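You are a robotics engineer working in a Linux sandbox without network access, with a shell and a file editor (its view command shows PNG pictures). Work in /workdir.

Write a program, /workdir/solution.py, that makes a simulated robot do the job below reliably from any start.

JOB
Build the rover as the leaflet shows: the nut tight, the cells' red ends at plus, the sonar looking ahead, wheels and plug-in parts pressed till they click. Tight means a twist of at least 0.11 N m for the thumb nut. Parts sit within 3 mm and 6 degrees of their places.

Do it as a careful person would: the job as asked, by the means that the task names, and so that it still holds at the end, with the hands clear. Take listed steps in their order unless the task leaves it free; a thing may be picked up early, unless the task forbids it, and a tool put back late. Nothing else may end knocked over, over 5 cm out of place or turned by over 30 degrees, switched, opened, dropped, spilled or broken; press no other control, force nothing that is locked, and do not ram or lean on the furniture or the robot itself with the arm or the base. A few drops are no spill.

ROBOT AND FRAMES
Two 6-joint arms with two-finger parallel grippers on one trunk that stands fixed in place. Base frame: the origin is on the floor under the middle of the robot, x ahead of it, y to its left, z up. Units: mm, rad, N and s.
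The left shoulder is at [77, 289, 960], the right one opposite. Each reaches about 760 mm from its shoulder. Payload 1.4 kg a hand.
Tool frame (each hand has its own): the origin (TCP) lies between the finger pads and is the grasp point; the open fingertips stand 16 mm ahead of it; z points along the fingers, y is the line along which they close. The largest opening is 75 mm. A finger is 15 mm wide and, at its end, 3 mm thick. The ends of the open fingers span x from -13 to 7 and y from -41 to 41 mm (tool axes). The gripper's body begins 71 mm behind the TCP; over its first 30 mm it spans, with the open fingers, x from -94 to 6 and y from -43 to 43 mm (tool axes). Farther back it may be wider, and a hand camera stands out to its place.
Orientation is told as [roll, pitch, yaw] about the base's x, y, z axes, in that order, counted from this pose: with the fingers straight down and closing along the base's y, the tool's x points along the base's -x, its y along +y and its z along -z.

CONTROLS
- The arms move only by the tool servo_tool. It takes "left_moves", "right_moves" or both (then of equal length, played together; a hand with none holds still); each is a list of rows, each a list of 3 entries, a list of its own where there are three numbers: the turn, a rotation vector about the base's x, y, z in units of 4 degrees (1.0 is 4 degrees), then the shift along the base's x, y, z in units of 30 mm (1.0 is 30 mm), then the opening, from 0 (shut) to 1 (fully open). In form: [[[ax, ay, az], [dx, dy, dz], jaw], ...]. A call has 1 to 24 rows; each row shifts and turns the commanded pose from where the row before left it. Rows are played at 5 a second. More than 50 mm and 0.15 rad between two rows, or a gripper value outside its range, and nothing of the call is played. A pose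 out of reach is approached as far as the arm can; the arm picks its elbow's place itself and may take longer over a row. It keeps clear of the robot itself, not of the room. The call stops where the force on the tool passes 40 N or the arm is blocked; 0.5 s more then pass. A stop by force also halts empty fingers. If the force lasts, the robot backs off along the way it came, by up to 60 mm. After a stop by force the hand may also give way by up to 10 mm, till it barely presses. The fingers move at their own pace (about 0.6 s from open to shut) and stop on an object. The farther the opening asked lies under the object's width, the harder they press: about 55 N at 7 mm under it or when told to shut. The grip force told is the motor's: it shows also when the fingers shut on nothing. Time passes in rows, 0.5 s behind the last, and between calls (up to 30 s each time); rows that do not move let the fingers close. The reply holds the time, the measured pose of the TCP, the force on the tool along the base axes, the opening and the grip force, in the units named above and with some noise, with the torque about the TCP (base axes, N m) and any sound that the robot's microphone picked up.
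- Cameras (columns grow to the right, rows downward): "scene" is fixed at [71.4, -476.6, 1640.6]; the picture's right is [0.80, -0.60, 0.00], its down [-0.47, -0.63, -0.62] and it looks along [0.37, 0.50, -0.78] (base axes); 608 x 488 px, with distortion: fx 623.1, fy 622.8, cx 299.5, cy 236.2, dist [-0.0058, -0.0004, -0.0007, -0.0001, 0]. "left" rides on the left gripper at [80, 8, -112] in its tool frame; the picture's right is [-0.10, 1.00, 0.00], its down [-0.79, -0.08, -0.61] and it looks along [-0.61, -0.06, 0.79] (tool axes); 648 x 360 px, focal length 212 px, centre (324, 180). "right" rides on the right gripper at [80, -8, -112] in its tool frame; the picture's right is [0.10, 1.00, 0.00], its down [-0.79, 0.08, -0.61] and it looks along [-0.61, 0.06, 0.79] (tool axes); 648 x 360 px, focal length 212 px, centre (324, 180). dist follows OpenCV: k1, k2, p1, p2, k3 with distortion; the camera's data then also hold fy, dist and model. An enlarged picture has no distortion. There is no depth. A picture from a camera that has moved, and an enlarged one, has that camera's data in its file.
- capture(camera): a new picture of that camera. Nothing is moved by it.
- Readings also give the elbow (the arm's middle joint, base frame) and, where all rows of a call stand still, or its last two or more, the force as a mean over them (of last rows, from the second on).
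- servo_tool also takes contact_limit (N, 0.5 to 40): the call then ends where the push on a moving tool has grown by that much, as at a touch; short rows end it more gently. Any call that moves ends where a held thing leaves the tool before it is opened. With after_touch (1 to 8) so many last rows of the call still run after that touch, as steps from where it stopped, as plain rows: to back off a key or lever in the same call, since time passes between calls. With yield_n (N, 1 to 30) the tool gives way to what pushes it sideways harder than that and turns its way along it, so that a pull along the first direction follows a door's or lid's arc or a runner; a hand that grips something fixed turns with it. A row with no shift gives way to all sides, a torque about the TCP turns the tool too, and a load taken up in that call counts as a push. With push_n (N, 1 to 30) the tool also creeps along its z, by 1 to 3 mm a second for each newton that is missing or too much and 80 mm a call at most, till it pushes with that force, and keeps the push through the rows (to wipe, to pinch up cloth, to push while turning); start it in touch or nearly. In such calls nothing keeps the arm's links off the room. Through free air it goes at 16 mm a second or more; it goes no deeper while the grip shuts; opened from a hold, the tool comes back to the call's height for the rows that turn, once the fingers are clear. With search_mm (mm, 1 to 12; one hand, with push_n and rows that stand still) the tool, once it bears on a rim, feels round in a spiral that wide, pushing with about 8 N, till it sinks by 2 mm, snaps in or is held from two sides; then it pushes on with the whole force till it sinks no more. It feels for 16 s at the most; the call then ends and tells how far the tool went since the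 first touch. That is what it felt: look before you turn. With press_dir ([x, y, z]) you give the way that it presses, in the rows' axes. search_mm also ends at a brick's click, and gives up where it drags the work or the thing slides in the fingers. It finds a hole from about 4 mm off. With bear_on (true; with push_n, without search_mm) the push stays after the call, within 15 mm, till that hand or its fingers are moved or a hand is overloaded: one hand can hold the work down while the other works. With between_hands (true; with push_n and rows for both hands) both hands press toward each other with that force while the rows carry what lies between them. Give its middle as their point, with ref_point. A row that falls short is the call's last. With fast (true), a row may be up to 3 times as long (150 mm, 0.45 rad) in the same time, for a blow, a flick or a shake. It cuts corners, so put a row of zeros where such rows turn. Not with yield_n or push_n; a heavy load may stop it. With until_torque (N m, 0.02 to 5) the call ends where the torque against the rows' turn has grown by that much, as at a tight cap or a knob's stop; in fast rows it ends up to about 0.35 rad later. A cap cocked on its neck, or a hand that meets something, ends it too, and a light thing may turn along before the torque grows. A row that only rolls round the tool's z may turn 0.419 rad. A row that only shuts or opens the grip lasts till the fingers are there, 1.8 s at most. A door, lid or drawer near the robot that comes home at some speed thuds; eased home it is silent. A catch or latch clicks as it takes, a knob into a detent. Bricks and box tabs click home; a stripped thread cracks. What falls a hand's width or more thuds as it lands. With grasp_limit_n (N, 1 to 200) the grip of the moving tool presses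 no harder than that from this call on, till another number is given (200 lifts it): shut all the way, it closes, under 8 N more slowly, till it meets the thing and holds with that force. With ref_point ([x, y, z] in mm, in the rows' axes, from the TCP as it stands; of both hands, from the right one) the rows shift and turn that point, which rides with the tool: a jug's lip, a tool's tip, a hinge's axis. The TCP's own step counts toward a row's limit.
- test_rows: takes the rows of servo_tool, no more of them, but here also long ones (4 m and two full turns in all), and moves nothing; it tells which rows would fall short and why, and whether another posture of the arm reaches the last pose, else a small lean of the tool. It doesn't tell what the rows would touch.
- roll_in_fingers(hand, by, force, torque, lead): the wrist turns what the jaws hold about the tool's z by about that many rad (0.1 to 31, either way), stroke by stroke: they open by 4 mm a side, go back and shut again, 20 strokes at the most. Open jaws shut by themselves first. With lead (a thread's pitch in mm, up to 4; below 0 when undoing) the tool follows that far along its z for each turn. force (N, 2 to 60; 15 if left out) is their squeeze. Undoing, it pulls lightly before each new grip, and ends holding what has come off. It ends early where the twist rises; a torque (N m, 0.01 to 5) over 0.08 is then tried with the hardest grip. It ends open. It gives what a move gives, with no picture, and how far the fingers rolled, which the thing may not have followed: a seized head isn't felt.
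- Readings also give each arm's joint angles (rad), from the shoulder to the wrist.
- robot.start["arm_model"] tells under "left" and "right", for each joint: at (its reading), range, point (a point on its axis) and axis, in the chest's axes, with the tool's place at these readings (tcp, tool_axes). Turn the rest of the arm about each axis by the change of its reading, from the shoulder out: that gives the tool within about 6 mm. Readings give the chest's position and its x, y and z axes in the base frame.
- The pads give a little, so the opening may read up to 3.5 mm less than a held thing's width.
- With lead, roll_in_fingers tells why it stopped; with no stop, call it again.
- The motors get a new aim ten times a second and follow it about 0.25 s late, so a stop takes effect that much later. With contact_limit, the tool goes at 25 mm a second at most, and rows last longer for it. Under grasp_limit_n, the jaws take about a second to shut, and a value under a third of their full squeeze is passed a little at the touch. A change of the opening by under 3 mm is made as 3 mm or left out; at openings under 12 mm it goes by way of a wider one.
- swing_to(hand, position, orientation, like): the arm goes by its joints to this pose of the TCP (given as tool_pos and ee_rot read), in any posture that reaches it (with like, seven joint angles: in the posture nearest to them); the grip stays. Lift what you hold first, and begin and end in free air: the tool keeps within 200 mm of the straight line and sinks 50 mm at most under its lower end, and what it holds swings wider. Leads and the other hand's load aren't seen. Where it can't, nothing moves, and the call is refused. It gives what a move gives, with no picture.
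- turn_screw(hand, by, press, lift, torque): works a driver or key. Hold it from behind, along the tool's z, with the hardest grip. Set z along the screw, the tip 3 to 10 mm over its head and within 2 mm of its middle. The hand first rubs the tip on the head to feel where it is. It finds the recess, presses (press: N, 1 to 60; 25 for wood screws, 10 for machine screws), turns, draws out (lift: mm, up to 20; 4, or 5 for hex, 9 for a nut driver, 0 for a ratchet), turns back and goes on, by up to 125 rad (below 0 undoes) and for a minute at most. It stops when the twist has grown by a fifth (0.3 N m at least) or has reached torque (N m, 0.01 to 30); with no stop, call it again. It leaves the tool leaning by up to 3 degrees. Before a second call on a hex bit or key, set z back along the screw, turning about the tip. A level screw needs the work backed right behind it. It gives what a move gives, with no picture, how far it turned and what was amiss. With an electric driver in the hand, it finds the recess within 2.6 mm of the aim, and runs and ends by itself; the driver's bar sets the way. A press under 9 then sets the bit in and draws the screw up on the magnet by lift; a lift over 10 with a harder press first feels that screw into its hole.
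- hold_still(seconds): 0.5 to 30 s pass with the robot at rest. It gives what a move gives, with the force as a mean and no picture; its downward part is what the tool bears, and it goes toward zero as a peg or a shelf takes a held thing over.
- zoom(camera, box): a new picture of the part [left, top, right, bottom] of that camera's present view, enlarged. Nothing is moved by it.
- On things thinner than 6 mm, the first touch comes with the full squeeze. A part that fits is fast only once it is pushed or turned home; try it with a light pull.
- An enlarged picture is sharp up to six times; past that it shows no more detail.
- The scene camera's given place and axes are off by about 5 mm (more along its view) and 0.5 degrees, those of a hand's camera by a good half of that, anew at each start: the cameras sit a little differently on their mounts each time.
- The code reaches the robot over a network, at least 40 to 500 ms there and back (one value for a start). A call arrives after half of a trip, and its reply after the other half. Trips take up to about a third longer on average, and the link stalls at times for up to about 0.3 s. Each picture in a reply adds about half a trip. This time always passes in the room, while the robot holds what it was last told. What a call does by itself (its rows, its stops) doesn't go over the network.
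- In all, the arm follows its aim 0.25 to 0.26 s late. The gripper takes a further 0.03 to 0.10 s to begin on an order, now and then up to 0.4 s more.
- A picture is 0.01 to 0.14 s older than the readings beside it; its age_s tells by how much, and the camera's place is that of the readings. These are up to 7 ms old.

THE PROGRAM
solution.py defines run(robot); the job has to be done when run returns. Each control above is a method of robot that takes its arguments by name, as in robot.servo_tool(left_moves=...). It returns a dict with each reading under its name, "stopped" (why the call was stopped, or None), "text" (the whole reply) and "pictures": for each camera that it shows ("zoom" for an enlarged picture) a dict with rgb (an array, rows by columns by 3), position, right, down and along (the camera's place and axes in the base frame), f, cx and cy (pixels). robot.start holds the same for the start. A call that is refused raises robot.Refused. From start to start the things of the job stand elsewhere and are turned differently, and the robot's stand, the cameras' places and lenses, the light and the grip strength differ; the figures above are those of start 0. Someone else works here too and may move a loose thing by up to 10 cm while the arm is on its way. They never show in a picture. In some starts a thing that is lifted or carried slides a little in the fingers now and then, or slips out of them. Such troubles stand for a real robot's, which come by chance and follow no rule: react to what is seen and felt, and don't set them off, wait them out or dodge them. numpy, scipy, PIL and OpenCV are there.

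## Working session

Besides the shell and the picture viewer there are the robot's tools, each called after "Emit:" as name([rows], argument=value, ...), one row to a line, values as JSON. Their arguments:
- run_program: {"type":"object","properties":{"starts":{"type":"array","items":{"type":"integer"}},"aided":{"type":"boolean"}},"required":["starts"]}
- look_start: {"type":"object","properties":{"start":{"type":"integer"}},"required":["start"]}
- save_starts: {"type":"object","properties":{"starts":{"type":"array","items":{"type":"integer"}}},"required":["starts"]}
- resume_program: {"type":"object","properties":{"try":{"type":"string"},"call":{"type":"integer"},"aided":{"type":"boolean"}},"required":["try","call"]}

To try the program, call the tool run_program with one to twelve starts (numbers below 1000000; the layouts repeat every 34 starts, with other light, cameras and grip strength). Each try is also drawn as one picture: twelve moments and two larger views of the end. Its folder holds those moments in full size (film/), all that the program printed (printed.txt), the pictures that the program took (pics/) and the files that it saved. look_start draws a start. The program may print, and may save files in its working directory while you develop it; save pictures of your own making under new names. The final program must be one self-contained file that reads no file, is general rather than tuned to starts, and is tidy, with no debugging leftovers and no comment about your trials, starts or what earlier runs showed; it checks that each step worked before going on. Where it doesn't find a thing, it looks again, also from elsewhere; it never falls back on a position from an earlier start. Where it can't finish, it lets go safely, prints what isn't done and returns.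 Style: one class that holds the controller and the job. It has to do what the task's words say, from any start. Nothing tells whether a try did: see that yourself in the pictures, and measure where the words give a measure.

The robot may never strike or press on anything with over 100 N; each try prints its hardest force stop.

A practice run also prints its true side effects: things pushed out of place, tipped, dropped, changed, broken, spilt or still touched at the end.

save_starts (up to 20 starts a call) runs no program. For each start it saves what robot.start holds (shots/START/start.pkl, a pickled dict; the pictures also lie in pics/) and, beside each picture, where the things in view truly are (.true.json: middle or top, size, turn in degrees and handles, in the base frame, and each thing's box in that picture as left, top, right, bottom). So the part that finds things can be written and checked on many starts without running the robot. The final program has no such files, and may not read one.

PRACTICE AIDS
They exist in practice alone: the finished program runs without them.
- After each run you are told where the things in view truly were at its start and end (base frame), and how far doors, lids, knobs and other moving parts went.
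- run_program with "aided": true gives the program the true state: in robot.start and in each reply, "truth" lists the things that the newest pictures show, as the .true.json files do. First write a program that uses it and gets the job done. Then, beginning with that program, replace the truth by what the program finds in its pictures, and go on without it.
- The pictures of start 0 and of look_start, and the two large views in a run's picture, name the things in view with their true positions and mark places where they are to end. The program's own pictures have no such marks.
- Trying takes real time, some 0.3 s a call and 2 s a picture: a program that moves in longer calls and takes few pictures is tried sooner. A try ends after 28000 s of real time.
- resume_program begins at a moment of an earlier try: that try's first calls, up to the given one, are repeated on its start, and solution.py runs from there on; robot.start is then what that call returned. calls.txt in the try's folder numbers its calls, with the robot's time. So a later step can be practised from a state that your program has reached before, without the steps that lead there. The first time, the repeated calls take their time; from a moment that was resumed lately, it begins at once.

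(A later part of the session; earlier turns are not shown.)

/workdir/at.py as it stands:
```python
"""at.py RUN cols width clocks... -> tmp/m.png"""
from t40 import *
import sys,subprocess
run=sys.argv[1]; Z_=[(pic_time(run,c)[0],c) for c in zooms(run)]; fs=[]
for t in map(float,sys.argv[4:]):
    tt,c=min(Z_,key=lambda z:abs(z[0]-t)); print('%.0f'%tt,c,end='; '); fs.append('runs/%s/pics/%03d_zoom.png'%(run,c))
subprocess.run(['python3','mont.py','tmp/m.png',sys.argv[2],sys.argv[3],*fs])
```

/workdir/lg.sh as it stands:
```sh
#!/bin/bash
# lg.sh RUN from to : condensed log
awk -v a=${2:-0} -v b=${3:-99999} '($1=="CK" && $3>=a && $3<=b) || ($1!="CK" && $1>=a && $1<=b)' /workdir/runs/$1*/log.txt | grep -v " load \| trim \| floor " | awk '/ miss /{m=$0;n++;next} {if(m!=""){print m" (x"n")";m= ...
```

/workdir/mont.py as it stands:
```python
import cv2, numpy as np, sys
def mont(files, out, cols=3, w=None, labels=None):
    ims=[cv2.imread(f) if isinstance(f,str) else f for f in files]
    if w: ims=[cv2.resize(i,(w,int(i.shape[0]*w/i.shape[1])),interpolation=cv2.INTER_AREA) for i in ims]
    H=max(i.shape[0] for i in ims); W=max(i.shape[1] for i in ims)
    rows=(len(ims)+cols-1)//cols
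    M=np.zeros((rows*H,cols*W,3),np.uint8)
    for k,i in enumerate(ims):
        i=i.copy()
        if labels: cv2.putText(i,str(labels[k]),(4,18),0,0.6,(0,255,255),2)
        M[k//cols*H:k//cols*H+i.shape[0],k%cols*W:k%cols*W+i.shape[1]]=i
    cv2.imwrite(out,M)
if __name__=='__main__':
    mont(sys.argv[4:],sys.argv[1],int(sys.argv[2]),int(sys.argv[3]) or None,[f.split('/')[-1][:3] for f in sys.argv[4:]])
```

View /workdir/tmp/m2.png

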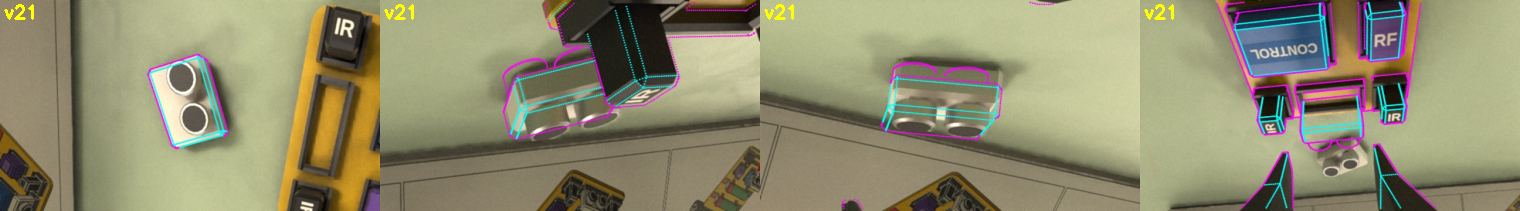

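```bash
cd /workdir; cat src/c_models.py | sed -n 60,143p; grep -n "" runs/070_start37/log.txt | awk -F'[: ]+' '$2>=2059 && $2<=2115' | cut -c1-170
```

```text
     (lathe([(1.9, 24.7), (1.9, 35.5), (1, 37)], axis=0, sides=16), "steel")],
    (38, 20, 20), "gold", [frame((27, AXLE, 22)), frame((-27, AXLE, 22), HALF_TURN)], spins(X, 4), (Z, X),
    rim=5.5, table_grips=(1, 2), likeness=0.36)
CLAMP = part_kind(
    "motor clamp",
    [(plate(58, 27, 2.2, -2.65, 6.45), "red"), (lathe([(2.9, -2.7), (2.9, 6.5)], sides=16), "black")]
    + [(block((13.7, 3, 3.8), (x, y, -4.55)), "red") for x in (-20, 20) for y in (-12, 12)],
    (58, 27, 12.9), "red", [frame((0, AXLE, 34.65))], spins(Z, 2), (Z, Y, -Z, X), depth=3, travel=20, bite=5)
NUT = part_kind(
    "thumb nut",
    [(lathe([(9.8, -3), (9.8, 7)]), "sky"), (lathe([(6.3, -7), (6.3, -3)]), "sky"),
     (lathe([(2.6, -7.05), (2.6, 7.05)], sides=16), "black")],
    (19.6, 19.6, 14), "sky", [frame((0, AXLE, 48.1))], spins(Z, 24), (Z, Y, -Z), table_grips=(0, 1), depth=3,
    round_about=2, travel=11, bite=4.2, lean=1)
WHEEL = part_kind(
    "wheel",
    [(lathe([(21.5, -7.9), (21.5, 7.9)], axis=0, sides=48), "black"),
     (lathe([(15.45, -8.2), (15.45, 8.2)], axis=0), "cream"), (lathe([(2.3, -8.25), (2.3, 8.25)], axis=0, sides=16), "black")],
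    (16, 43, 43), "black", [frame((59.6, AXLE, 22)), frame((-59.6, AXLE, 22), HALF_TURN)],
    spins(X, 24), (Z, X, -X), round_about=0, travel=12, bite=3.2, push=28)
CELL = part_kind(
    "cell",
    [(lathe([(8.9, -32.5), (8.9, 19.6)], axis=0), "green"), (lathe([(8.9, 19.6), (8.9, 31.5)], axis=0), "red"),
     (lathe([(4, 31.5), (4, 32.5)], axis=0, sides=16), "steel")],
    (65, 18, 18), "green", [frame((0, y, 21)) for y in CELL_ROWS], spins(X, 24), (Z, X, -X), depth=5,
    round_about=0, travel=14, push=16)
CONTROLLER = part_kind(
    "controller", [(block((44, 28, 16), bevel=1.8), "blue")],
    (44, 28, 16), "blue", [frame((-20, MIDDLE, 20))], spins(Z, 2), (Z, Y, X, -Z), rim=5, grips=(0, 1), push=26)
RADIO = part_kind(
    "radio", [(block((18, 24, 16), bevel=1.8), "purple")],
    (18, 24, 16), "purple", [frame((31, MIDDLE, 20))], spins(Z, 2), (Z, Y, X, -Z), rim=5, grips=(0, 1), push=24)
SENSOR = part_kind(
    "line sensor", [(block((14, 14, 26), bevel=1.8), "black")],
    (14, 14, 26), "black", [frame((x, FRONT, 25)) for x in (37, -37)], spins(Z, 4), (Y, Z, -Z), rim=7.5,
    depth=3, push=26)
LAMP = part_kind(
    "tail lamp",
    [(lathe([(7.8, -17.5), (7.8, -5.6)]), "black"),
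     (lathe([(7.8, -5.6), (7.8, 10.3), (6.25, 14.15), (5.4, 15.6), (1, 17.5)]), "orange")],
    (15.6, 15.6, 35), "orange", [frame((0, PEG, 29.5))], spins(Z, 24), (Y, Z), depth=3, round_about=2, travel=11,
    bite=4.2, push=18)
SONAR = part_kind(
    "sonar",
    [(block((36, 12, 28), bevel=1.7), "cream")]
    + [(lathe(profile, (x, 0, 4.8), axis=1, sides=24), paint) for x in (-9, 9)
       for profile, paint in (([(6.7, -14.5), (7.4, -13.8), (7.4, -6)], "steel"), ([(5.8, -14.55), (5.8, -7)], "black"))],
    (36, 12, 28), "cream", [frame((0, FRONT, 26))], spins(Z, 1), (Y, Z, -Y, -Z, X, -X), rim=6, grips=(0,),
    table_grips=(0, 2), depth=1, push=26, likeness=0.43)
LEAFLET_ORDER = (MOTOR, CLAMP, NUT, WHEEL, CELL, CONTROLLER, RADIO, SENSOR, LAMP, SONAR)
SEARCH_ORDER = (CELL, WHEEL, MOTOR, CLAMP, CONTROLLER, RADIO, NUT, LAMP, SONAR, SENSOR)

# ---------------------------------------------------------------- the hand

TIP = np.array([-0.5, 0, 15.6])
HAND_SPHERES = np.array([(-5, 0, 2, 20), (-20, 0, -32, 34), (-44, 0, -125, 36), (88, 0, -122, 24), (45, 0, -125, 20)]
                        + [(x, y, -80, 34) for x in (-17, -72) for y in (-25, 25)])


@functools.lru_cache(maxsize=32)
def finger_shape(opening):
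    """The fingers as the hand's camera sees them, in the tool's frame."""
    solids = []
    for s in (-1, 1):
        cuts = [[(x, s * (opening / 2 + y), z) for x in (5.5, back) for y in (inner, outer)]
                for z, back, inner, outer in ((15.6, -6.6, 0.17, 2.9), (-11, -26.5, 0.17, 7.6), (-44, -75, 7.2, 21.3),
                                              (-52, -60, 7.2, 27))]
        solids += [(np.array(cuts[k] + cuts[k + 1]), paint) for k, paint in enumerate(("finger", "finger", "unsure"))]
    return shape(solids + [(block((104, opening + 60, 40), (-42, 0, -72)), "unsure")])


@functools.lru_cache(maxsize=64)
def hand_points(opening):
    """Points on the fingers' ends, and on the rest of the hand with its camera."""
    def section(z, count):
        back, outer = (np.interp(-z, (-15.6, 11, 44, 60), values) for values in ((-6.6, -26.5, -50, -94), (2.9, 7.6, 21, 26)))
        return [(x, s * (opening / 2 + y), z) for x in np.linspace(back, 5.5, count) for y in (0, outer) for s in (-1, 1)]
    ends = [point for z in (15.6, 11, 6, 0, -7) for point in section(z, 4)]
    rest = [point for z, count in ((-18, 3), (-31, 4), (-44, 4), (-52, 5)) for point in section(z, count)]
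    half = max(45, opening / 2 + 26)
    rest += [(x, y, z) for x in np.linspace(-95, 7, 7) for y in np.linspace(-half, half, 7) for z in (-61, -100)]
    rest += [(x, y, z) for x in (76, 100) for y in (-20, 0, 20) for z in (-108, -135)]
    rest += [(x, 0, -125) for x in (15, 35, 55)]
    return np.array(ends), np.array(rest)
679:2059.7 trim 1 [  0  11   0 -10   0  -4] [ 0 11 -2 -8 -7 -1]
680:2059.7 part sonar 0.54 539 [-1.2 -1.4  0.1  0.  -0.1 -0.1] sw -0.00
681:2062.8 grip 36.0 35.0 [-0.4  0.   0.3 -0.   0.1  0. ]
682:2065.0 slid 0.48 [ 1.4 -2.3 -2.7  4.4  2.1  0.1] None
683:2065.0 load sonar 0.48 532 [ 0. -0. -0.  0. -0. -0.] sw -0.18
684:2070.3 load sonar 0.55 532 [-0.   0.   0.   0.3 -0.7  0.2] sw -0.12
685:2070.3 miss [ 5.2  1.  17.7 -0.2 -0.2  0.6]
686:2072.8 load sonar 0.46 532 [ 0.   0.1  0.1 -0.1 -0.5  0.1] sw -0.08
687:2072.8 miss [ 2.9  2.5  2.1  0.4 -0.2  0.3]
688:2075.7 trim 1 [  0   5   0 -15 -12   0] [  0   3   0 -15 -14   0]
689:2075.7 load sonar 0.58 532 [ 0.   0.1  0.1 -0.  -0.5  0.1] sw -0.08
690:2075.7 miss [-0.7 -0.3  1.2 -0.1  0.7 -0. ]
691:2081.9 load sonar 0.56 514 [ 0.2  0.2  0.2 -0.1  0.8 -0.1] sw 0.04
692:2081.9 miss [-0.3  1.1 -2.4  2.3 -0.  -0.1]
693:2081.9 force [-2.   1.3  4.6] [461.39 187.93]
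694:2088.8 bear 13 13 [12]
695:2092.6 bear 17 13 [13]
696:2096.6 bear 21 13 [13]
697:2100.8 bear 25 13 [14]
698:2105.0 bear 27 13 [14]
699:2109.2 bear 27 13 [14]
700:2114.2 inspect sonar 0.10 544 [-0.  -0.3  8.7  1.   0.2  0.3] loose [-0.1 -0.9  8.1] sw 0.01 d 178
```

```bash
cd /workdir; for d in runs/070_start*; do grep -A1 " slid " $d/log.txt | grep -v "^--" | awk -v r=${d#runs/070_start} '/ slid /{s=$0;next} {print r, $3,$4, s}' | sed 's/  */ /g; s/\[ /[/g; s/np.float..//g'; done | cut -c1-140
```

```text
12 line sensor 3084.8 slid 0.59 [0.4 -0.4 -0.3 2.1 1.1 0.9] None
26 line sensor 1981.7 slid 0.88 [0.4 -0.1 -1.6 2.2 7.3 0.3] ((0.93), (0.47))
37 line sensor 1817.2 slid 0.61 [0.2 -0.2 1.8 -7. 0.3 -0. ] ((0.87), (0.12))
37 sonar 0.48 2065.0 slid 0.48 [1.4 -2.3 -2.7 4.4 2.1 0.1] None
48 line sensor 2255.2 slid 0.63 [0.3 0.3 -1.4 -1.9 1. -0.1] None
50 line sensor 1964.2 slid 0.86 [0.1 -0.4 -0.6 -6.7 0.6 0.3] ((0.91), (0.47))
52 line sensor 1348.5 slid 0.6 [0.7 -0. 1.4 -0.2 3.3 -0.3] None
52 line sensor 1427.0 slid 0.58 [-0.1 0.1 -2.5 -14.6 -0.6 0.3] ((0.49), (0.08))
52 line sensor 1747.0 slid 0.76 [-0.1 -0.1 -2.2 -14.3 -1. 0. ] ((0.41), (0.02))
54 wheel 0.72 1146.6 slid 0.87 [-1.5 -0.5 1.3 1.9 -1.6 0.3] ((0.8), (0.76))
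54 line sensor 1687.5 slid 0.71 [-0. -0.2 -0.7 -6.7 -0. 0.3] ((0.75), (0.48))
54 line sensor 1780.0 slid 0.71 [-0. -0.2 -0.6 -6.3 0. 0.4] ((0.92), (0.65))
57 line sensor 2068.9 slid 0.72 [0.4 0.1 0.5 -0.4 0.4 0.4] None
58 line sensor 1436.1 slid 0.89 [-0.1 0.2 -0.9 7.5 0.4 -0.4] ((0.88), (0.46))
58 line sensor 1566.0 slid 0.68 [-0.1 0.7 -0.3 7.9 0.1 -0.6] ((0.93), (0.45))
64 wheel 0.90 1308.3 slid 0.9 [-0.3 0.2 -8.9 -1. -0.8 -0.7] ((-0.42), (0.75))
64 line sensor 1880.6 slid 0.87 [-0.1 0. -0.4 1.1 5. -0. ] ((0.89), (0.49))
64 line sensor 2030.5 slid 0.91 [0.1 0.1 -1.2 -7.4 1.9 0.1] ((0.85), (0.14))
```

```bash
cd /workdir; sed -n 1,110p src/g_see.py; grep -n "def agreement" -A12 src/d_vision.py
```

```text
    # ------------------------------------------------------------ looking

    def photo(self, arm, point, span):
        """An enlarged picture that shows about span mm round a point."""
        camera = self.tool(arm) @ self.mount(arm)
        local = carry(inverse(camera), point)
        half = arm.lens.size / 2 / np.clip(arm.lens.size[1] * local[2] / (arm.lens.f * span), 1, 6)
        middle = np.clip(pixels(arm.lens, local), half, arm.lens.size - half)
        return self.snap(arm, np.r_[middle - half, middle + half])

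    def snap(self, arm, box):
        reply = self.robot.zoom(camera=arm.side, box=[int(round(side)) for side in box])
        self.note({**self.reading, "heard": "", **reply})
        pic = picture(reply["pictures"]["zoom"])
        pic.arm, pic.motors, pic.trend = arm, self.motors(arm), arm.trend
        pic.fingers = finger_shape(round(self.width(arm) + (1.5 if arm.load else 0), 1))
        self.place_camera(pic)
        return pic

    def place_camera(self, pic):
        pic.joints = pic.motors + self.bend(pic.arm, pic.motors, pic.trend)
        pic.tool = links(pic.arm, pic.joints)[0]
        pic.pose = pic.tool @ self.mount(pic.arm)

    def scenery(self, pic, without=None):
        """All known things but one, with their poses in the camera's axes."""
        things = [(pic.fingers, pic.tool)] + ([] if without is CHASSIS else [(CHASSIS, self.chassis)])
        for part in self.parts:
            if part is not without:
                holder = next((arm for arm in self.arms if arm.load is part), None)
                things.append((part.kind.shape, self.tool(holder) @ part.held if holder else self.pose_of(part)))
        return [(body, inverse(pic.pose) @ pose) for body, pose in things]

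    def match(self, pic, body, pose, others, mm, degrees, axes=np.eye(3), seek=0.0, turns=(0,)):
        """Fit a shape that is guessed to within so many mm and degrees.

        It is first sought up to seek mm off in the picture, with each of the turns about the vertical.
        The result's mark is its score, less a little for how far it lies from the guess.
        """
        guess = inverse(pic.pose) @ pose
        starts = [guess]
        if seek:
            tries = [slide(pic, body, inverse(pic.pose) @ nudged(pose, np.r_[0, 0, 0, np.radians(by) * Z]), others, seek,
                           max(0.7, seek / 35)) for by in turns]
            starts = [start for start, _ in sorted(tries, key=lambda tried: -tried[1])]
        reaches = (5, 3, 3, 2, 1.2, 0.7, 0.5, 0.4)[0 if len(turns) > 1 else 2:]
        weight = spread(mm, degrees, pic.pose[:3, :3].T @ axes)

        def fitted(start, reaches):
            result = fit(pic, body, start, others, guess, weight, reaches)
            result.mark = result.score - 0.006 * gap(guess, result.pose) @ weight @ gap(guess, result.pose)
            return result

        result = fitted(starts[0], reaches)
        for start in starts[1:3]:
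            if result.score < 0.68:
                result = max(result, fitted(start, reaches), key=lambda tried: tried.mark)
        for _ in range(10):
            if not 0.2 < result.score < 0.68:
                break
            jolt = self.random.multivariate_normal(np.zeros(6), np.linalg.inv(weight + spread(1.3, 5)))
            result = max(result, fitted(nudged(result.pose, jolt), (1.2, 0.7, 0.5, 0.4)), key=lambda tried: tried.mark)
        result.local, result.pose = result.pose, pic.pose @ result.pose
        return result

    def update(self, residual, noise):
        """Kalman step on what is learnt; residual() gives what a measurement misses by, and the slopes of that."""
        prior = self.learnt.copy()
        for _ in range(4):
            miss, slopes_ = residual()
            miss, total = miss + slopes_ @ (self.learnt - prior), slopes_ @ self.doubt @ slopes_.T + noise
            gain = np.linalg.solve(total, slopes_ @ self.doubt).T
            self.adopt(prior + gain @ miss)
        if miss @ np.linalg.solve(total, miss) > 45:
            self.adopt(prior)
            return False
        self.doubt -= gain @ total @ gain.T
        return True

    def learn_mount(self, arm):
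        """Find where the camera sits on the hand from the outline of the fingers."""
        for _ in range(2):
            pic = self.photo(arm, carry(self.tool(arm), (0, 0, -12)), 85)
            seen = self.match(pic, pic.fingers, pic.tool, [], 4, 0.4, seek=9)
            if seen.score > 0.55:
                break
        else:
            return False
        mount = inverse(seen.local)
        lever = swayed(mount[:3, :3], mount[:3, 3])
        noise = lever @ np.linalg.inv(seen.weight + spread(10, 2)) @ lever.T + np.linalg.inv(spread(0.2, 0.05))
        return self.update(lambda: (gap(self.mount(arm), mount), np.eye(len(self.learnt))[arm.mount_slots]), noise)

    def resting_chassis(self):
        *place, heading = self.learnt[CHASSIS_SLOTS]
        return frame(place, turn(Z, np.degrees(heading)))

    def loosen_chassis(self, mm, degrees):
        self.doubt[[60, 61, 63], [60, 61, 63]] += np.array([mm, mm, np.radians(degrees)]) ** 2

    def expect_chassis(self, place, heading):
        """Forget where the chassis was, for a new guess."""
        self.learnt[CHASSIS_SLOTS][[0, 1, 3]] = *place, np.radians(heading)
        self.chassis = self.resting_chassis()
        self.loosen_chassis(60, 20)

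    def learn_from_chassis(self, pic, seen):
        """The chassis lies flat on the table, so each sight of it tells how the arm's readings err."""
        arm = pic.arm
30:def agreement(pic, pose, points, colours):
31-    """How well the picture shows known colours at points of a thing with this pose, from -1 to 1."""
32-    shown = colours_at(pic.rgb, pixels(pic, carry(inverse(pic.pose) @ pose, points[None])))
33-    return np.corrcoef(shown.ravel(), colours.ravel())[0, 1]
34-
35-
36-def edges_seen(pic, body, pose, others=(), most=700):
37-    """Points on the edges that the camera sees, with the paints on both sides. Poses are in the camera's axes."""
38-    points = carry(pose, body.points)
39-    rays = unit(points)
40-    left, right = body.left @ pose[:3, :3].T, body.right @ pose[:3, :3].T
41-    facing = np.c_[np.sum(left * rays, axis=1), np.sum(right * rays, axis=1)] < 0
42-    crease = facing.all(axis=1) & (np.sum(left * right, axis=1) < 0.85)
```

```bash
cd /workdir; ./lg.sh 070_start52 1330 2200 | grep -v " clue \| colour " | cut -c1-120
```

```text
1336.9 part line sensor 0.66 304 [-1.4 -0. -2.6 -0. 0. -0.5] sw -0.06
1346.3 grip 14.0 13.2 [-1.8 0. 3.1 0. -0.2 -0. ]
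1348.5 slid 0.6 [0.7 -0. 1.4 -0.2 3.3 -0.3] None
1366.1 part line sensor 0.82 268 [-0.1 1.9 0.1 -0. -0.2 -0.7] sw 0.00
1366.1 plan line sensor right SEAT [6. 6.] 14.0
1372.2 part line sensor 0.81 357 [-0.3 0.8 -0.1 0.2 0.1 -0. ] sw 0.01
1375.8 part line sensor 0.88 357 [-0.3 -0.3 0.1 -0.1 -0. 0.1] sw 0.01
1378.0 grip 14.0 13.2 [-0.3 0. 1.4 0. -0.3 -0. ]
1397.2 miss [0.2 -0.5 -0.9 -0.7 -1.4 -0.8] (x4)
1397.2 force [1. 0.6 9.8] [351.91 -110.27]
1418.0 miss [0.6 -0.4 -0.2 -1.3 -2.1 -0.2] (x5)
1418.0 force [-0.4 2.7 10.6] [351.68 -110.05]
1423.8 miss [-1.9 0.2 4.6 0.2 1.6 0.4] (x1)
1427.0 slid 0.58 [-0.1 0.1 -2.5 -14.6 -0.6 0.3] (np.float64(0.49), np.float64(0.08))
1438.3 miss [1.5 0.6 -6.8 -1.9 -3. -0.1] (x4)
1438.3 force [0. 0.9 3. ] [351.41 -110.08]
1444.9 bear 13 13 [10]
1448.2 bear 17 17 [13]
1451.5 bear 21 21 [16]
1454.5 bear 23 23 [17]
1457.6 bear 23 23 [19]
1462.8 inspect line sensor 0.62 300 [0. -1.4 1.9 0.2 -0.6 -0.8] loose [-1. -1.6 0.2] sw 0.00 d 188
CK 890 1463 press the line sensor home
1476.7 inspect line sensor 0.87 310 [-0.1 0. 1.7 0. -0.4 0.1] loose [-0.3 -0.1 2.1] sw -0.02 d 197
1500.8 bear 13 13 [13]
1504.0 bear 17 17 [17]
1507.2 bear 21 21 [20]
1510.4 bear 25 25 [24]
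1513.6 bear 29 29 [28]
1517.4 bear 33 29 [29]
1521.5 bear 37 29 [29]
1525.7 bear 38 29 [29]
1529.9 bear 38 29 [30]
1533.8 inspect line sensor 0.68 251 [-0. -0.4 -0. -0.9 -1.6 0.1] loose [-0.1 -0.6 -0.7] sw -0.03 d 207
1533.8 setback the line sensor needs a harder push
1533.8 recover
CK 922 1540 bring the chassis within reach
1540.0 station [351. -111.67] -87.2637137054276 []
CK 922 1540 press the line sensor home
1543.4 inspect line sensor 0.73 296 [-0.3 -0.2 1.5 0. -0.1 1.2] loose [-0.9 -0. 2.8] sw 0.01 d 232
1556.3 bear 13 13 [12]
1559.5 bear 17 17 [16]
1562.7 bear 21 21 [19]
1565.9 bear 25 25 [23]
1569.7 bear 29 28 [26]
1573.5 bear 33 28 [28]
1577.5 bear 37 28 [28]
1581.9 bear 41 28 [29]
1586.3 bear 41 28 [28]
1590.1 inspect line sensor 0.58 253 [-0. -0.1 -0.1 0.3 -1.2 0.4] loose [-0.3 -0.1 -1. ] sw 0.00 d 208
1590.1 setback the line sensor does not go home
1590.1 recover
CK 947 1596 bring the chassis within reach
1596.3 station [350.74 -111.77] -87.25385014156993 []
CK 947 1596 mount the line sensor
1596.3 plan line sensor right [339. -321.] [24. 24.] 14.0
1602.8 part line sensor 0.69 208 [0.7 1.4 0.2 2.6 -6.1 0.9] sw 0.12
1608.3 part line sensor 0.40 217 [-1.9 0.3 1.4 -0.1 -1.8 0.8] sw 0.12
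1612.6 grip 14.0 13.2 [1.6 0. -1. 0. -1.7 -0. ]
1629.1 part line sensor 0.61 324 [-0. 0.4 0.1 0.1 0.2 -0.7] sw -0.00
1629.1 plan line sensor right SEAT [6. 6.] 14.0
1633.0 part line sensor 0.81 357 [0.5 0.2 -0.1 0.2 0.1 0.4] sw 0.01
1636.4 part line sensor 0.88 357 [-0.7 -0.5 -0.1 -0. 0.1 0.2] sw 0.00
1638.6 grip 14.0 13.0 [-0.7 0. 0.8 0. -0.1 -0. ]
1659.7 miss [0. -0.1 -6.2 -1. -0.9 -0.2] (x5)
1659.7 force [-1.1 -1.7 4.5] [349.56 -111.36]
1666.3 bear 13 13 [12]
1669.5 bear 17 17 [16]
1672.8 bear 21 21 [20]
1676.0 bear 25 25 [22]
1679.3 heard snap
1679.3 bear 29 29 [27]
1679.3 SWAY 29
CK 1002 1684 mount the line sensor
1691.8 part line sensor 0.68 372 [-1.3 2. -2.2 0.2 0.3 -0. ] sw -0.01
1691.8 ends [-64. 0.]
1691.8 plan line sensor right [339. -321.] [48. 42.] 14.0
1696.0 part line sensor 0.91 362 [1.1 -1.3 1. 0.1 -0.1 -0.1] sw -0.01
1701.2 part line sensor 0.91 317 [0.6 0.3 -0.1 -0.1 -0.1 0. ] sw -0.00
1703.4 grip 14.0 13.0 [1. 0. 1.6 0. 0.2 -0. ]
1722.5 part line sensor 0.81 285 [-1.3 -1.2 0.1 -0.1 -0.3 -0.4] sw -0.00
1722.5 plan line sensor right SEAT [6. 6.] 14.0
1728.8 part line sensor 0.81 357 [-1.1 0.9 -0.1 0.2 0.1 0.1] sw 0.01
1732.4 part line sensor 0.85 357 [0.4 -0.3 0.3 -0.1 -0. -0.1] sw 0.01
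1734.6 grip 14.0 13.0 [0.4 0. 1.2 0. -0.1 0. ]
1744.7 miss [0.1 -1.4 2.6 -0.4 -0.1 -0.4] (x2)
1747.0 slid 0.76 [-0.1 -0.1 -2.2 -14.3 -1. 0. ] (np.float64(0.41), np.float64(0.02))
1768.4 miss [-0.5 0.3 -2.9 -2.9 -3. -0.2] (x9)
1768.4 force [-1.3 -1. 7. ] [349.7 -111.04]
1775.2 bear 13 13 [11]
1778.5 bear 17 17 [16]
1781.5 bear 17 17 [16]
1786.7 inspect line sensor 0.76 190 [0.5 0.1 -7.1 0.7 -0.1 0. ] loose [2.1 0.4 -4.8] sw -0.08 d 193
1799.6 inspect line sensor 0.61 252 [0.5 -0.1 5.8 0.9 1.5 -0.1] loose [2.2 -0. 3.5] sw -0.02 d 182
CK 1077 1800 press the line sensor home
1813.4 inspect line sensor 0.28 221 [0.3 0.3 -7.3 -0.4 0.8 0.7] loose [0.4 0.3 -7.2] sw -0.01 d 181
1825.7 inspect line sensor 0.43 321 [0.5 0.9 6.6 -0.2 1.5 -1.4] loose [0.4 1. 6.7] sw -0.04 d 182
1829.3 inspect line sensor 0.05 297 [0. 0.1 0.9 -0.1 -0.2 -0.1] loose [-0. 0.3 1.5] sw 0.01 d 240
1829.3 setback the line sensor is not in its seat
1829.3 recover
CK 1095 1835 find the line sensor
1839.1 inspect line sensor 0.04 294 [-0.1 0.1 1. -0.1 -0.2 -0. ] loose [-0.2 0.4 1.3] sw -0.01 d 232
1860.6 inspect line sensor 0.34 323 [0.3 -1.3 9.6 0.9 0.4 1.3] loose [-1. -1.4 12. ] sw 0.02 d 198
2054.0 setback a line sensor is nowhere to be seen
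2054.0 recover
CK 1248 2071 find the line sensor
2074.4 inspect line sensor 0.48 322 [0.7 -1.3 6.6 1.6 2.2 -0. ] loose [1.9 -1.1 4.8] sw 0.02 d 175
2093.8 inspect line sensor 0.75 227 [0.2 -0.9 -6.5 0.9 -0. -0.1] loose [0.4 -1.2 -6.1] sw -0.02 d 211
CK 1332 2177 mount the line sensor
2193.3 part line sensor 0.26 301 [0.7 13.5 1.1 0.2 0.3 -11. ] sw -0.06
2193.3 part line sensor 0.26 301 [0.7 13.5 1.1 0.2 0.3 -11.4] sw -0.06
2193.3 setback the line sensor is not where it was
2193.3 recover
```

```bash
cd /workdir; python3 at.py 070_start52 4 380 1427 1440 1475 1530 1588 1700 1747 1765 1815 1820 1828 1840
```

```text
1430 933; 1438 938; 1477 960; 1534 983; 1594 1009; 1703 1080; 1747 1110; 1768 1127; 1815 1151; 1815 1151; 1829 1160; 1839 1167; 
```

View /workdir/tmp/m.png

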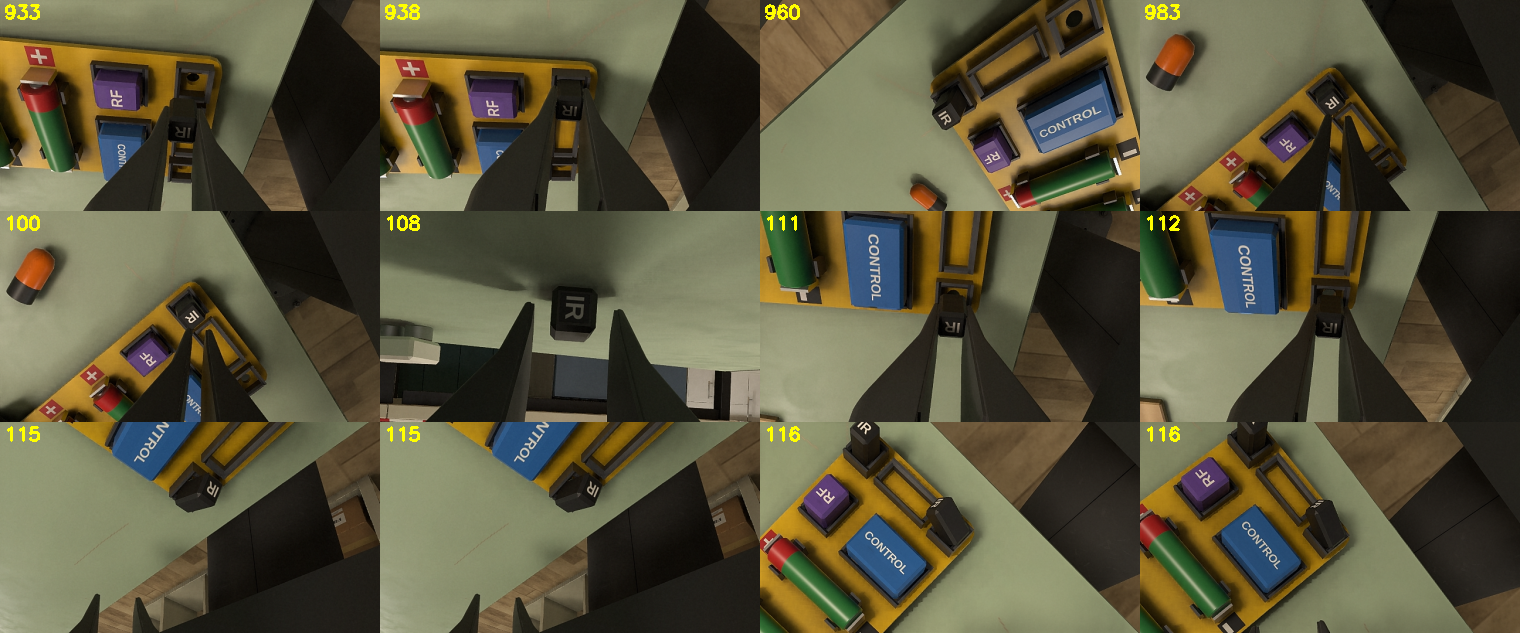

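```bash
cd /workdir; sed -n 1,226p src/j_steps.py
```

```text
    # ------------------------------------------------------------ work for two hands

    def bracing(self, arm, points, obstacles, force):
        """Tool poses for shut fingers to press down with a force at one of the points, with their costs, best first."""
        turns = np.array(list(itertools.product(range(0, 360, 20), (0, 15, 30, 45, 55, 65), range(0, 360, 30))))
        axes = Rotation.from_euler("ZYZ", turns, degrees=True).as_matrix() @ DOWN
        tips = np.array([frame(point, a) for point in points for a in axes])
        costs = self.costs(arm, frame(12 * Z) @ tips @ frame(-TIP), 0, obstacles) + 3 * (1 + tips[:, 2, 2])
        best = np.argsort(costs)[:min(400, np.isfinite(costs).sum())]
        tools = tips[best] @ frame(-TIP)
        most = self.strength(arm, solve(arm, tools)[0], tips[best, :3, 3], -Z)[0]
        costs = costs[best] + np.maximum(0, force - most) / 2 + self.whim(len(best))
        return tools[np.argsort(costs)], np.sort(costs)

    def fingertips_on(self, part, point, force):
        """The arm, and its tool's pose, that best presses on a point of a part with shut fingers."""
        options = [(arm, *self.bracing(arm, [point], self.obstacles(), force)) for arm in self.arms]
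        options = [(costs[0], arm, tools[0]) for arm, tools, costs in options if len(tools)]
        if not options:
            raise Setback(f"there is no room to press on the {part.kind.name}")
        _, arm, tool = min(options, key=lambda option: option[0])
        arm.opening = 5.0
        return arm, tool

    def plan_strokes(self, nut):
        """The arm that turns the nut, its poses on the chassis through a stroke, and the other arm's pose."""
        obstacles, best = self.obstacles(nut), (np.inf, None)
        ring = np.array([nut.seat @ frame((0, 0, -2), turn(Z, -a) @ DOWN) @ frame(-TIP) for a in range(0, 720, 10)])
        for arm in self.arms:
            other, costs = self.partner(arm), self.costs(arm, self.chassis @ ring, 36, obstacles)
            braces, brace_costs = self.bracing(other, carry(self.chassis, [(-20, MIDDLE, DECK), (0, FRONT, DECK + 6)]), obstacles, 18)
            angles = solve(arm, self.chassis @ ring)[0]
            rooms = np.array([clearance(other, solve(other, braces)[0], arm, at[None]) for at in angles[:36]] * 2)
            for first, count in itertools.product(range(36), (7, 10, 13, 16)):
                stroke = np.s_[first:first + count]
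                room = rooms[stroke].min(axis=0)
                total = costs[stroke].max() + brace_costs + np.where(room > 25, np.maximum(0, 70 - room) / 15, np.inf) + 24 / count
                if len(total) and total.min() < best[0]:
                    best = total.min(), (arm, ring[stroke], braces[total.argmin()])
                    self.facts = arm.side, count, round(total.min(), 1), round(room[total.argmin()])
        if best[1] is None:
            raise Setback("there is no room to turn the nut")
        return best[1]

    def hold_down(self, arm, goal):
        """Press the chassis on the table with shut fingers."""
        arm.opening, point = 0.0, carry(goal, TIP)
        self.travel(arm, solve(arm, shifted(goal, 35 * Z))[0], 2)
        self.settle(arm, shifted(goal, 10 * Z), 3, 5)
        self.glide(arm, shifted(goal, -8 * Z), 4, 1)
        self.push(arm, point, np.linspace(0, -min(15, 0.85 * self.loaded(arm, point, -Z).lasting) * Z, 7))

    def twist(self, arm):
        """The torque with which a hand turns clockwise, the friction of its wrist included."""
        return self.reading[arm.side + "_moment"][2]

    def nut_is_down(self, arm, nut):
        """Whether the nut may have reached its seat."""
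        seen = self.see_seated(self.sight_chassis(arm, self.pose_of(nut)[:3, 3], 5, 2, 110), nut)
        return not seen.seated or nut.proud < 0.3

    def stroke(self, arm, poses, firm):
        """Take the nut at the first of the poses and turn it through the others; gives the highest twist.

        A light grip slips before the thread can come to harm. A firm one goes in small steps, and ends once the nut is tight.
        """
        if np.greater(apart(self.tool(arm), self.chassis @ poses[0]), (9, 15)).any():
            self.lift(arm, 25)
            self.route(arm, solve(arm, shifted(self.chassis @ poses[0], 25 * Z))[0], 2)
        self.settle(arm, self.chassis @ poses[0], 1.5, 1.5)
        self.grip(arm, 0, grasp_limit_n=200 if firm else 10)
        shift = gap(self.chassis @ poses[0], self.tool(arm))[:3] * (1, 1, 0) - 2 * Z
        path, twist = solve(arm, np.array([shifted(self.chassis @ pose, shift) for pose in poses]))[0], 0
        for done in range(1, len(path)) if firm else [len(path) - 1]:
            self.follow(arm, path[done if firm else 1:done + 1], 1)
            twist = max(twist, self.twist(arm))
            if twist > TIGHT:
                break
        self.tell("twist", firm, done, round(twist, 2), self.width(arm), self.heard)
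        self.grip(arm, 38)
        self.swing(arm, self.motors(arm))
        self.follow(arm, solve(arm, np.array([shifted(self.chassis @ pose, 2 * Z) for pose in poses[:done][::-1]]))[0], 2)
        return twist

    def tighten(self, nut):
        """Run the nut down and tighten it with one hand, while the other keeps the chassis from turning along."""
        arm, poses, brace = self.plan_strokes(nut)
        other, twist, stiff = self.partner(arm), 0, 0
        self.hold_down(other, brace)
        arm.opening = 38.0
        self.route(arm, solve(arm, shifted(self.chassis @ poses[0], 25 * Z))[0], 2)
        for _ in range(360 // len(poses)):
            firm = self.nut_is_down(arm, nut) or twist > 0.1
            twist = self.stroke(arm, poses, firm)
            stiff += firm and twist > 0.17
            if tight := stiff > 2 or (firm and twist > TIGHT):
                break
        self.lift(arm, 45)
        self.relax(other)
        self.lift(other, 45)
        self.inspect(nut, self.sight_chassis(arm, self.pose_of(nut)[:3, 3], 5, 2, 110))
        nut.fast = tight and nut.proud < 1
        if not nut.fast:
            raise Setback("the nut is not tight")

    def together(self, paths):
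        """Follow a path of true joint angles with each arm at the same time."""
        commands = [np.array(self.commands(arm, path)) for arm, path in zip(self.arms, paths)]
        rows = np.arange(max(map(len, commands)))
        self.send([(arm, angles[np.minimum(rows, len(angles) - 1)]) for arm, angles in zip(self.arms, commands)], 2)

    def plan_squeeze(self, wheels):
        """For each arm, the wheel on its side and the tool's pose in that wheel's frame from which it pushes hardest."""
        obstacles, grips = self.obstacles(*wheels), []
        poses = np.array([frame(-5 * lean[:, 2], lean @ turn(Y, tilt) @ turn(Z, spin) @ DOWN) @ frame(-TIP)
                          for lean in (turn(X, a) for a in range(-30, 31, 10)) for tilt in range(30, 60, 5) for spin in (0, 180)])
        for arm, wheel in zip(self.arms, sorted(wheels, key=lambda wheel: -self.pose_of(wheel)[1, 3])):
            pose = self.pose_of(wheel) @ frame(wheel.proud * X)
            costs = np.maximum(*(self.costs(arm, pose @ frame(mm * X) @ poses, 54, obstacles) for mm in (0, 22)))
            if np.isinf(costs.min()):
                raise Setback("there is no room to press the wheels")
            most, lasting = self.strength(arm, solve(arm, pose @ poses)[0], pose[:3, 3], -pose[:3, 0])
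            costs -= np.minimum(40, most) / 4 + lasting / 20 + self.whim(len(costs))
            grips.append((arm, wheel, poses[costs.argmin()]))
        return grips

    def see_wheels(self, wheels):
        self.loosen_chassis(3, 2)
        for wheel in wheels:
            wheel.fast = False
            self.inspect(wheel, self.view_seat(wheel, 0))

    def grip_wheels(self, grips):
        """Bring the hands to the wheels from outside, and shut them; gives whether each has got hold of one."""
        def beside(wheel, hold, mm, up=0):
            return shifted(self.pose_of(wheel) @ frame((wheel.proud + mm) * X) @ hold, up * Z)

        self.route(self.arms[1], self.arms[1].home, 0)
        for arm, wheel, hold in grips:
            arm.opening = 58.0
            self.route(arm, solve(arm, beside(wheel, hold, 26, 40))[0], 3)
            self.settle(arm, beside(wheel, hold, 22), 2, 2)
            self.see_chassis(self.photo(arm, self.pose_of(wheel)[:3, 3], 170), 4, 1)
            self.glide(arm, beside(wheel, hold, 0, 1), 5)
            self.settle(arm, beside(wheel, hold, 0), 1.5, 2)
        for arm in self.arms:
            arm.opening = 0.0
        self.send([(arm, []) for arm in self.arms], 6, grasp_limit_n=200)
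        self.tell("gripped", [self.width(arm) for arm in self.arms])
        return all(abs(self.width(arm) - 42) < 2.5 for arm in self.arms)

    def wheel_pushes(self, grips):
        return [self.loaded(arm, self.pose_of(wheel)[:3, 3], -self.pose_of(wheel)[:3, 0]) for arm, wheel, _ in grips]

    def pull_wheels(self, grips):
        """Pull lightly on both wheels; gives whether they hold. One that comes off stays in its hand.

        A wheel does not click the wrong way round, so one that comes off silently is taken to face the other way.
        """
        def span():
            return apart(*(self.tool(arm) for arm in self.arms))[0]

        before, pops = span(), self.heard.count("pop")
        self.bear(self.wheel_pushes(grips), 0, -10)
        self.relax(*self.arms)
        self.tell("pulled", round(span() - before, 1))
        if span() < before + 7:
            return True
        self.sight_chassis(self.arms[0], carry(self.chassis, AXLE * Y), 12, 3, 200)
        outs = [(inverse(self.pose_of(wheel)) @ self.tool(arm) @ inverse(hold))[0, 3] for arm, wheel, hold in grips]
        arm, wheel, hold = grips[np.argmax(outs)]
        wheel.taken = wheel.held = inverse(hold) @ frame(axes=turn(Z, 180 * (self.heard.count("pop") == pops)))
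        arm.load, wheel.seat, wheel.width, wheel.has_clicked, wheel.skin = wheel, None, self.width(arm), False, None
        return False

    def squeeze_wheels(self, wheels):
        """Take a wheel in each hand and press till both have clicked, each hand holding against the other."""
        self.see_wheels(wheels)
        grips, clicked_before, fast = self.plan_squeeze(wheels), any(wheel.has_clicked for wheel in wheels), False
        outward = [self.pose_of(wheel)[:3, 0] for _, wheel, _ in grips]

        def clicks():
            return clicked_before + self.heard.count("snap") - self.heard.count("pop")

        if self.grip_wheels(grips):
            self.bear_till(lambda: clicks() > 1, self.wheel_pushes(grips), WHEEL.push // 2, 41)
            for _ in range(2):
                self.relax(*self.arms)
            in_doubt = self.tries > 1 or not all(wheel.ends_told for wheel in wheels)
            fast = clicks() > 1 or (in_doubt and self.pull_wheels(grips))
            for wheel in wheels:
                wheel.has_clicked = wheel.seat is not None and (fast or clicks() > 0)
        for arm in self.arms:
            arm.opening = 0.0 if arm.load else 58.0
        self.send([(arm, []) for arm in self.arms], 4)
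        self.together([self.straight(arm, shifted(self.tool(arm), 25 * way + 10 * Z), 6) for arm, way in zip(self.arms, outward)])
        for arm in self.arms:
            self.lift(arm, 50)
        if not fast:
            raise Setback("a wheel is not pressed home")
        self.see_wheels(wheels)
        for wheel in wheels:
            wheel.fast = True

    def press_home(self, part):
        """Press a part that stands proud of its seat with the fingertips."""
        self.inspect(part)
        top = self.pose_of(part)[:3, 3] + part.kind.size[2] / 2 * Z
        arm, tool = self.fingertips_on(part, top, 41 if part.stiff else 1.35 * part.kind.push)
        tool = inverse(self.chassis) @ tool
        self.travel(arm, solve(arm, shifted(self.chassis @ tool, 30 * Z))[0], 3)
        self.sight_chassis(arm, top)
        self.settle(arm, shifted(self.chassis @ tool, (4 + max(0, part.proud)) * Z), 1, 2)
        self.sweep(arm, SHOULDER, 9, -Z)
        self.press(arm, top, part.kind, 41 if part.stiff else min(38, 2 * part.kind.push))
        self.relax(arm)
        self.lift(arm, 45)
        if not self.clicked():
            self.inspect(part, self.sight_chassis(arm, top))
            if part.kind.push and not part.has_clicked and not part.stiff:
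                part.stiff, self.bearable = True, -1.0
                raise Setback(f"the {part.kind.name} needs a harder push")
            if part.proud > 1.5 or (part.kind.push and not part.has_clicked):
                self.unseat(part, shifted(self.pose_of(part), 2 * Z), "does not go home")
        part.fast = part.has_clicked = True
```

```bash
cd /workdir; ./lg.sh 070_start52 1829 2200 | grep " clue \| colour " | cut -c1-120 | head -50; cat t40.py; ls runs/070_start52/*.pkl | tail -22 | tr '\n' ' '
```

```text
1843.1 clue line sensor 0.57 [406. -99. 768.] [-0.32 0.92 -0.22]
1843.1 clue line sensor 0.29 [359. -93. 766.] [0.51 0.85 0.08]
1852.4 clue line sensor 0.33 [357. -127. 769.] [-0.53 0.85 0.04]
1852.4 clue line sensor 0.36 [314. -132. 775.] [0.04 -0.29 0.96]
1864.2 clue line sensor 0.88 [283. -107. 763.] [-0.06 1. 0.01]
1864.2 colour line sensor 205 0.0
1864.2 clue line sensor 0.15 [435. -90. 770.] [-0.29 0.96 -0.02]
1878.7 clue line sensor 0.56 [372. -118. 768.] [0.39 0.91 0.14]
1878.7 clue line sensor 0.54 [299. -114. 773.] [0.21 -0.08 0.97]
1887.0 clue line sensor 0.46 [300. -118. 775.] [0.35 0.2 0.91]
1887.0 clue line sensor 0.27 [364. -116. 766.] [-0.04 0.96 0.27]
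1903.6 clue line sensor 0.37 [683. -158. 758.] [-0. 1. -0.]
1903.6 clue line sensor 0.27 [673. -161. 762.] [0. 0. 1.]
1903.6 clue line sensor 0.55 [678. -160. 764.] [0.14 -0.38 0.91]
1947.9 clue line sensor 0.35 [706. 143. 756.] [0. 1. 0.]
1947.9 clue line sensor 0.24 [703. 140. 761.] [-0. -0. 1.]
1947.9 clue line sensor 0.36 [709. 138. 752.] [0.07 1. 0.05]
1972.5 clue line sensor 0.50 [575. 74. 754.] [0.01 1. -0. ]
1972.5 clue line sensor 0.37 [576. 74. 762.] [-0. -0. -1.]
1972.5 clue line sensor 0.58 [574. 74. 758.] [-0.06 0.99 0.13]
1972.5 clue line sensor 0.11 [404. 509. 749.] [0. 1. 0.]
1972.5 clue line sensor 0.11 [405. 503. 755.] [0. 0. 1.]
1972.5 clue line sensor 0.13 [404. 505. 753.] [0.37 0.93 0.02]
1972.5 clue line sensor 0.23 [433. 569. 750.] [0. 1. -0.]
1972.5 clue line sensor 0.16 [429. 565. 755.] [-0. -0. 1.]
1972.5 clue line sensor 0.41 [430. 558. 760.] [0.02 -0.23 0.97]
1987.9 clue line sensor 0.32 [637. -321. 749.] [0. 1. -0.]
1987.9 clue line sensor 0.17 [640. -322. 755.] [0. -0. 1.]
1987.9 clue line sensor 0.60 [641. -320. 761.] [-0.46 -0.15 0.88]
1987.9 colour line sensor 400 0.04
1987.9 clue line sensor 0.22 [752. -403. 749.] [0. 1. -0.]
1987.9 clue line sensor 0.09 [727. -385. 755.] [-0. -0. -1.]
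1987.9 clue line sensor 0.39 [731. -399. 753.] [0.14 0.93 -0.35]
2006.6 clue line sensor 0.38 [749. 374. 749.] [0.01 1. -0. ]
2006.6 clue line sensor 0.26 [748. 354. 755.] [-0. 0. -1.]
2006.6 clue line sensor 0.39 [742. 375. 755.] [0.04 1. -0. ]
2006.6 clue line sensor 0.37 [748. 271. 749.] [-0.01 1. -0. ]
2006.6 clue line sensor 0.21 [748. 260. 755.] [-0. 0. -1.]
2006.6 clue line sensor 0.41 [748. 268. 750.] [-0.05 0.99 -0.13]
2023.2 clue line sensor 0.22 [736. -464. 749.] [-0. 1. 0.]
2023.2 clue line sensor 0.15 [727. -477. 755.] [-0. -0. 1.]
2023.2 clue line sensor 0.43 [749. -477. 753.] [-0.2 0.98 -0.01]
2035.6 clue line sensor 0.29 [506. 575. 750.] [0. 1. 0.]
2035.6 clue line sensor 0.17 [494. 571. 756.] [-0. -0. 1.]
2035.6 clue line sensor 0.43 [502. 570. 753.] [0.04 0.96 -0.28]
2035.6 clue line sensor 0.39 [433. 599. 747.] [-0. 1. 0.]
2035.6 clue line sensor 0.14 [429. 570. 755.] [0. 0. 1.]
2035.6 clue line sensor 0.55 [430. 597. 753.] [0.5 0.87 0.05]
2044.7 clue line sensor 0.36 [499. 559. 749.] [0. 1. -0.]
2044.7 clue line sensor 0.34 [500. 559. 755.] [-0. -0.01 1. ]
from devbot import *
import json,dev,t31
trace=functools.lru_cache(None)(t31.trace)
@functools.lru_cache(None)
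def _cams(run):
    b=load_ck('runs/%s/ck_0_*.pkl'%run); T=trace(run)
    return np.array([(links(a.as_read,np.array([r[2][a.side][5] for r in T],float))[0]@a.mount)[:,:3,3] for a in b.arms]),[float(l.split()[1]) for l in open('runs/%s/calls.txt'%run)]
def pic_time(run,call):
    """clock, arm index and trace index of a saved zoom"""
    d=json.load(open('runs/%s/pics/%03d_zoom.json'%(run,call))); cams,calls=_cams(run); ts=np.array([r[0] for r in trace(run)])
    e=np.linalg.norm(cams-d['position'],axis=2)+0.003*np.abs(ts-calls[min(call,len(calls))-1]); a,k=np.unravel_index(e.argmin(),e.shape); return ts[k],a,k
def zooms(run): return sorted(int(os.path.basename(f).split('_')[0]) for f in glob.glob('runs/%s/pics/*_zoom.png'%run))
def ck_at(run,t):
    cks=sorted(glob.glob('runs/%s/ck_*.pkl'%run),key=lambda f:float(f.split('_')[-1][:-4])); b=load_ck([f for f in cks if float(f.split('_')[-1][:-4])<=t+.01][-1]); patch(b)
    T=min(trace(run),key=lambda r:abs(r[0]-t)); b.reading={'clock':t}; b.tell=lambda *a:None
    for a in b.arms:
        q=T[2][a.side][5]; full=np.zeros(7); full[JOINTS]=(q-a.zero)/a.signs; b.reading[a.side+'_joint angles']=full; b.reading[a.side+'_width']=T[2][a.side][4]
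    b.chassis=T[1].astype(float); b.__class__=RoverBuilder; return b
def at_call(run,call):
    """builder at the last checkpoint before a picture, and that picture"""
    t,a,k=pic_time(run,call); b=ck_at(run,t); pic=picture(dev.load('runs/%s/pics/%03d_zoom.png'%(run,call))); arm=b.arms[a]
    pic.arm,pic.motors,pic.trend=arm,b.motors(arm),arm.trend; pic.fingers=finger_shape(round(b.width(arm),1)); b.place_camera(pic)
    return b,pic
def load_match(f):
    d,name,pose,others,a,k,score=pickle.load(open(f,'rb')); d['rgb']=cv2.imdecode(d['rgb'],1).astype(np.float32); pic=SimpleNamespace(**d)
    sh=lambda n:getattr(FIXED[n],'shape',FIXED[n]) if isinstance(n,str) else finger_shape(round(n,1))
    return pic,sh(name),pose,[(sh(n),p) for n,p in others],a,k,score,name
runs/070_start52/ck_648_1068.0.pkl runs/070_start52/ck_678_1118.8.pkl runs/070_start52/ck_709_1166.6.pkl runs/070_start52/ck_739_1218.0.pkl runs/070_start52/ck_774_1276.9.pkl runs/070_start52/ck_890_1462.8.pkl runs/070_start52/ck_90_106.0.pkl runs/070_start52/ck_922_1540.0.pkl runs/070_start52/ck_947_1596.3.pkl runs/070_start52/m0009.0_see_chassis.pkl runs/070_start52/m1085.3_see_part.pkl runs/070_start52/m1608.3_see_part.pkl runs/070_start52/m1813.4_see_seated.pkl runs/070_start52/m1825.7_see_seated.pkl runs/070_start52/m1829.3_see_seated.pkl runs/070_start52/m1839.1_see_seated.pkl runs/070_start52/m1860.6_see_seated.pkl runs/070_start52/m2074.4_see_seated.pkl runs/070_start52/m2193.3_see_part.pkl runs/070_start52/trace.pkl runs/070_start52/v082_ends.pkl runs/070_start52/v115_ends.pkl 
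```

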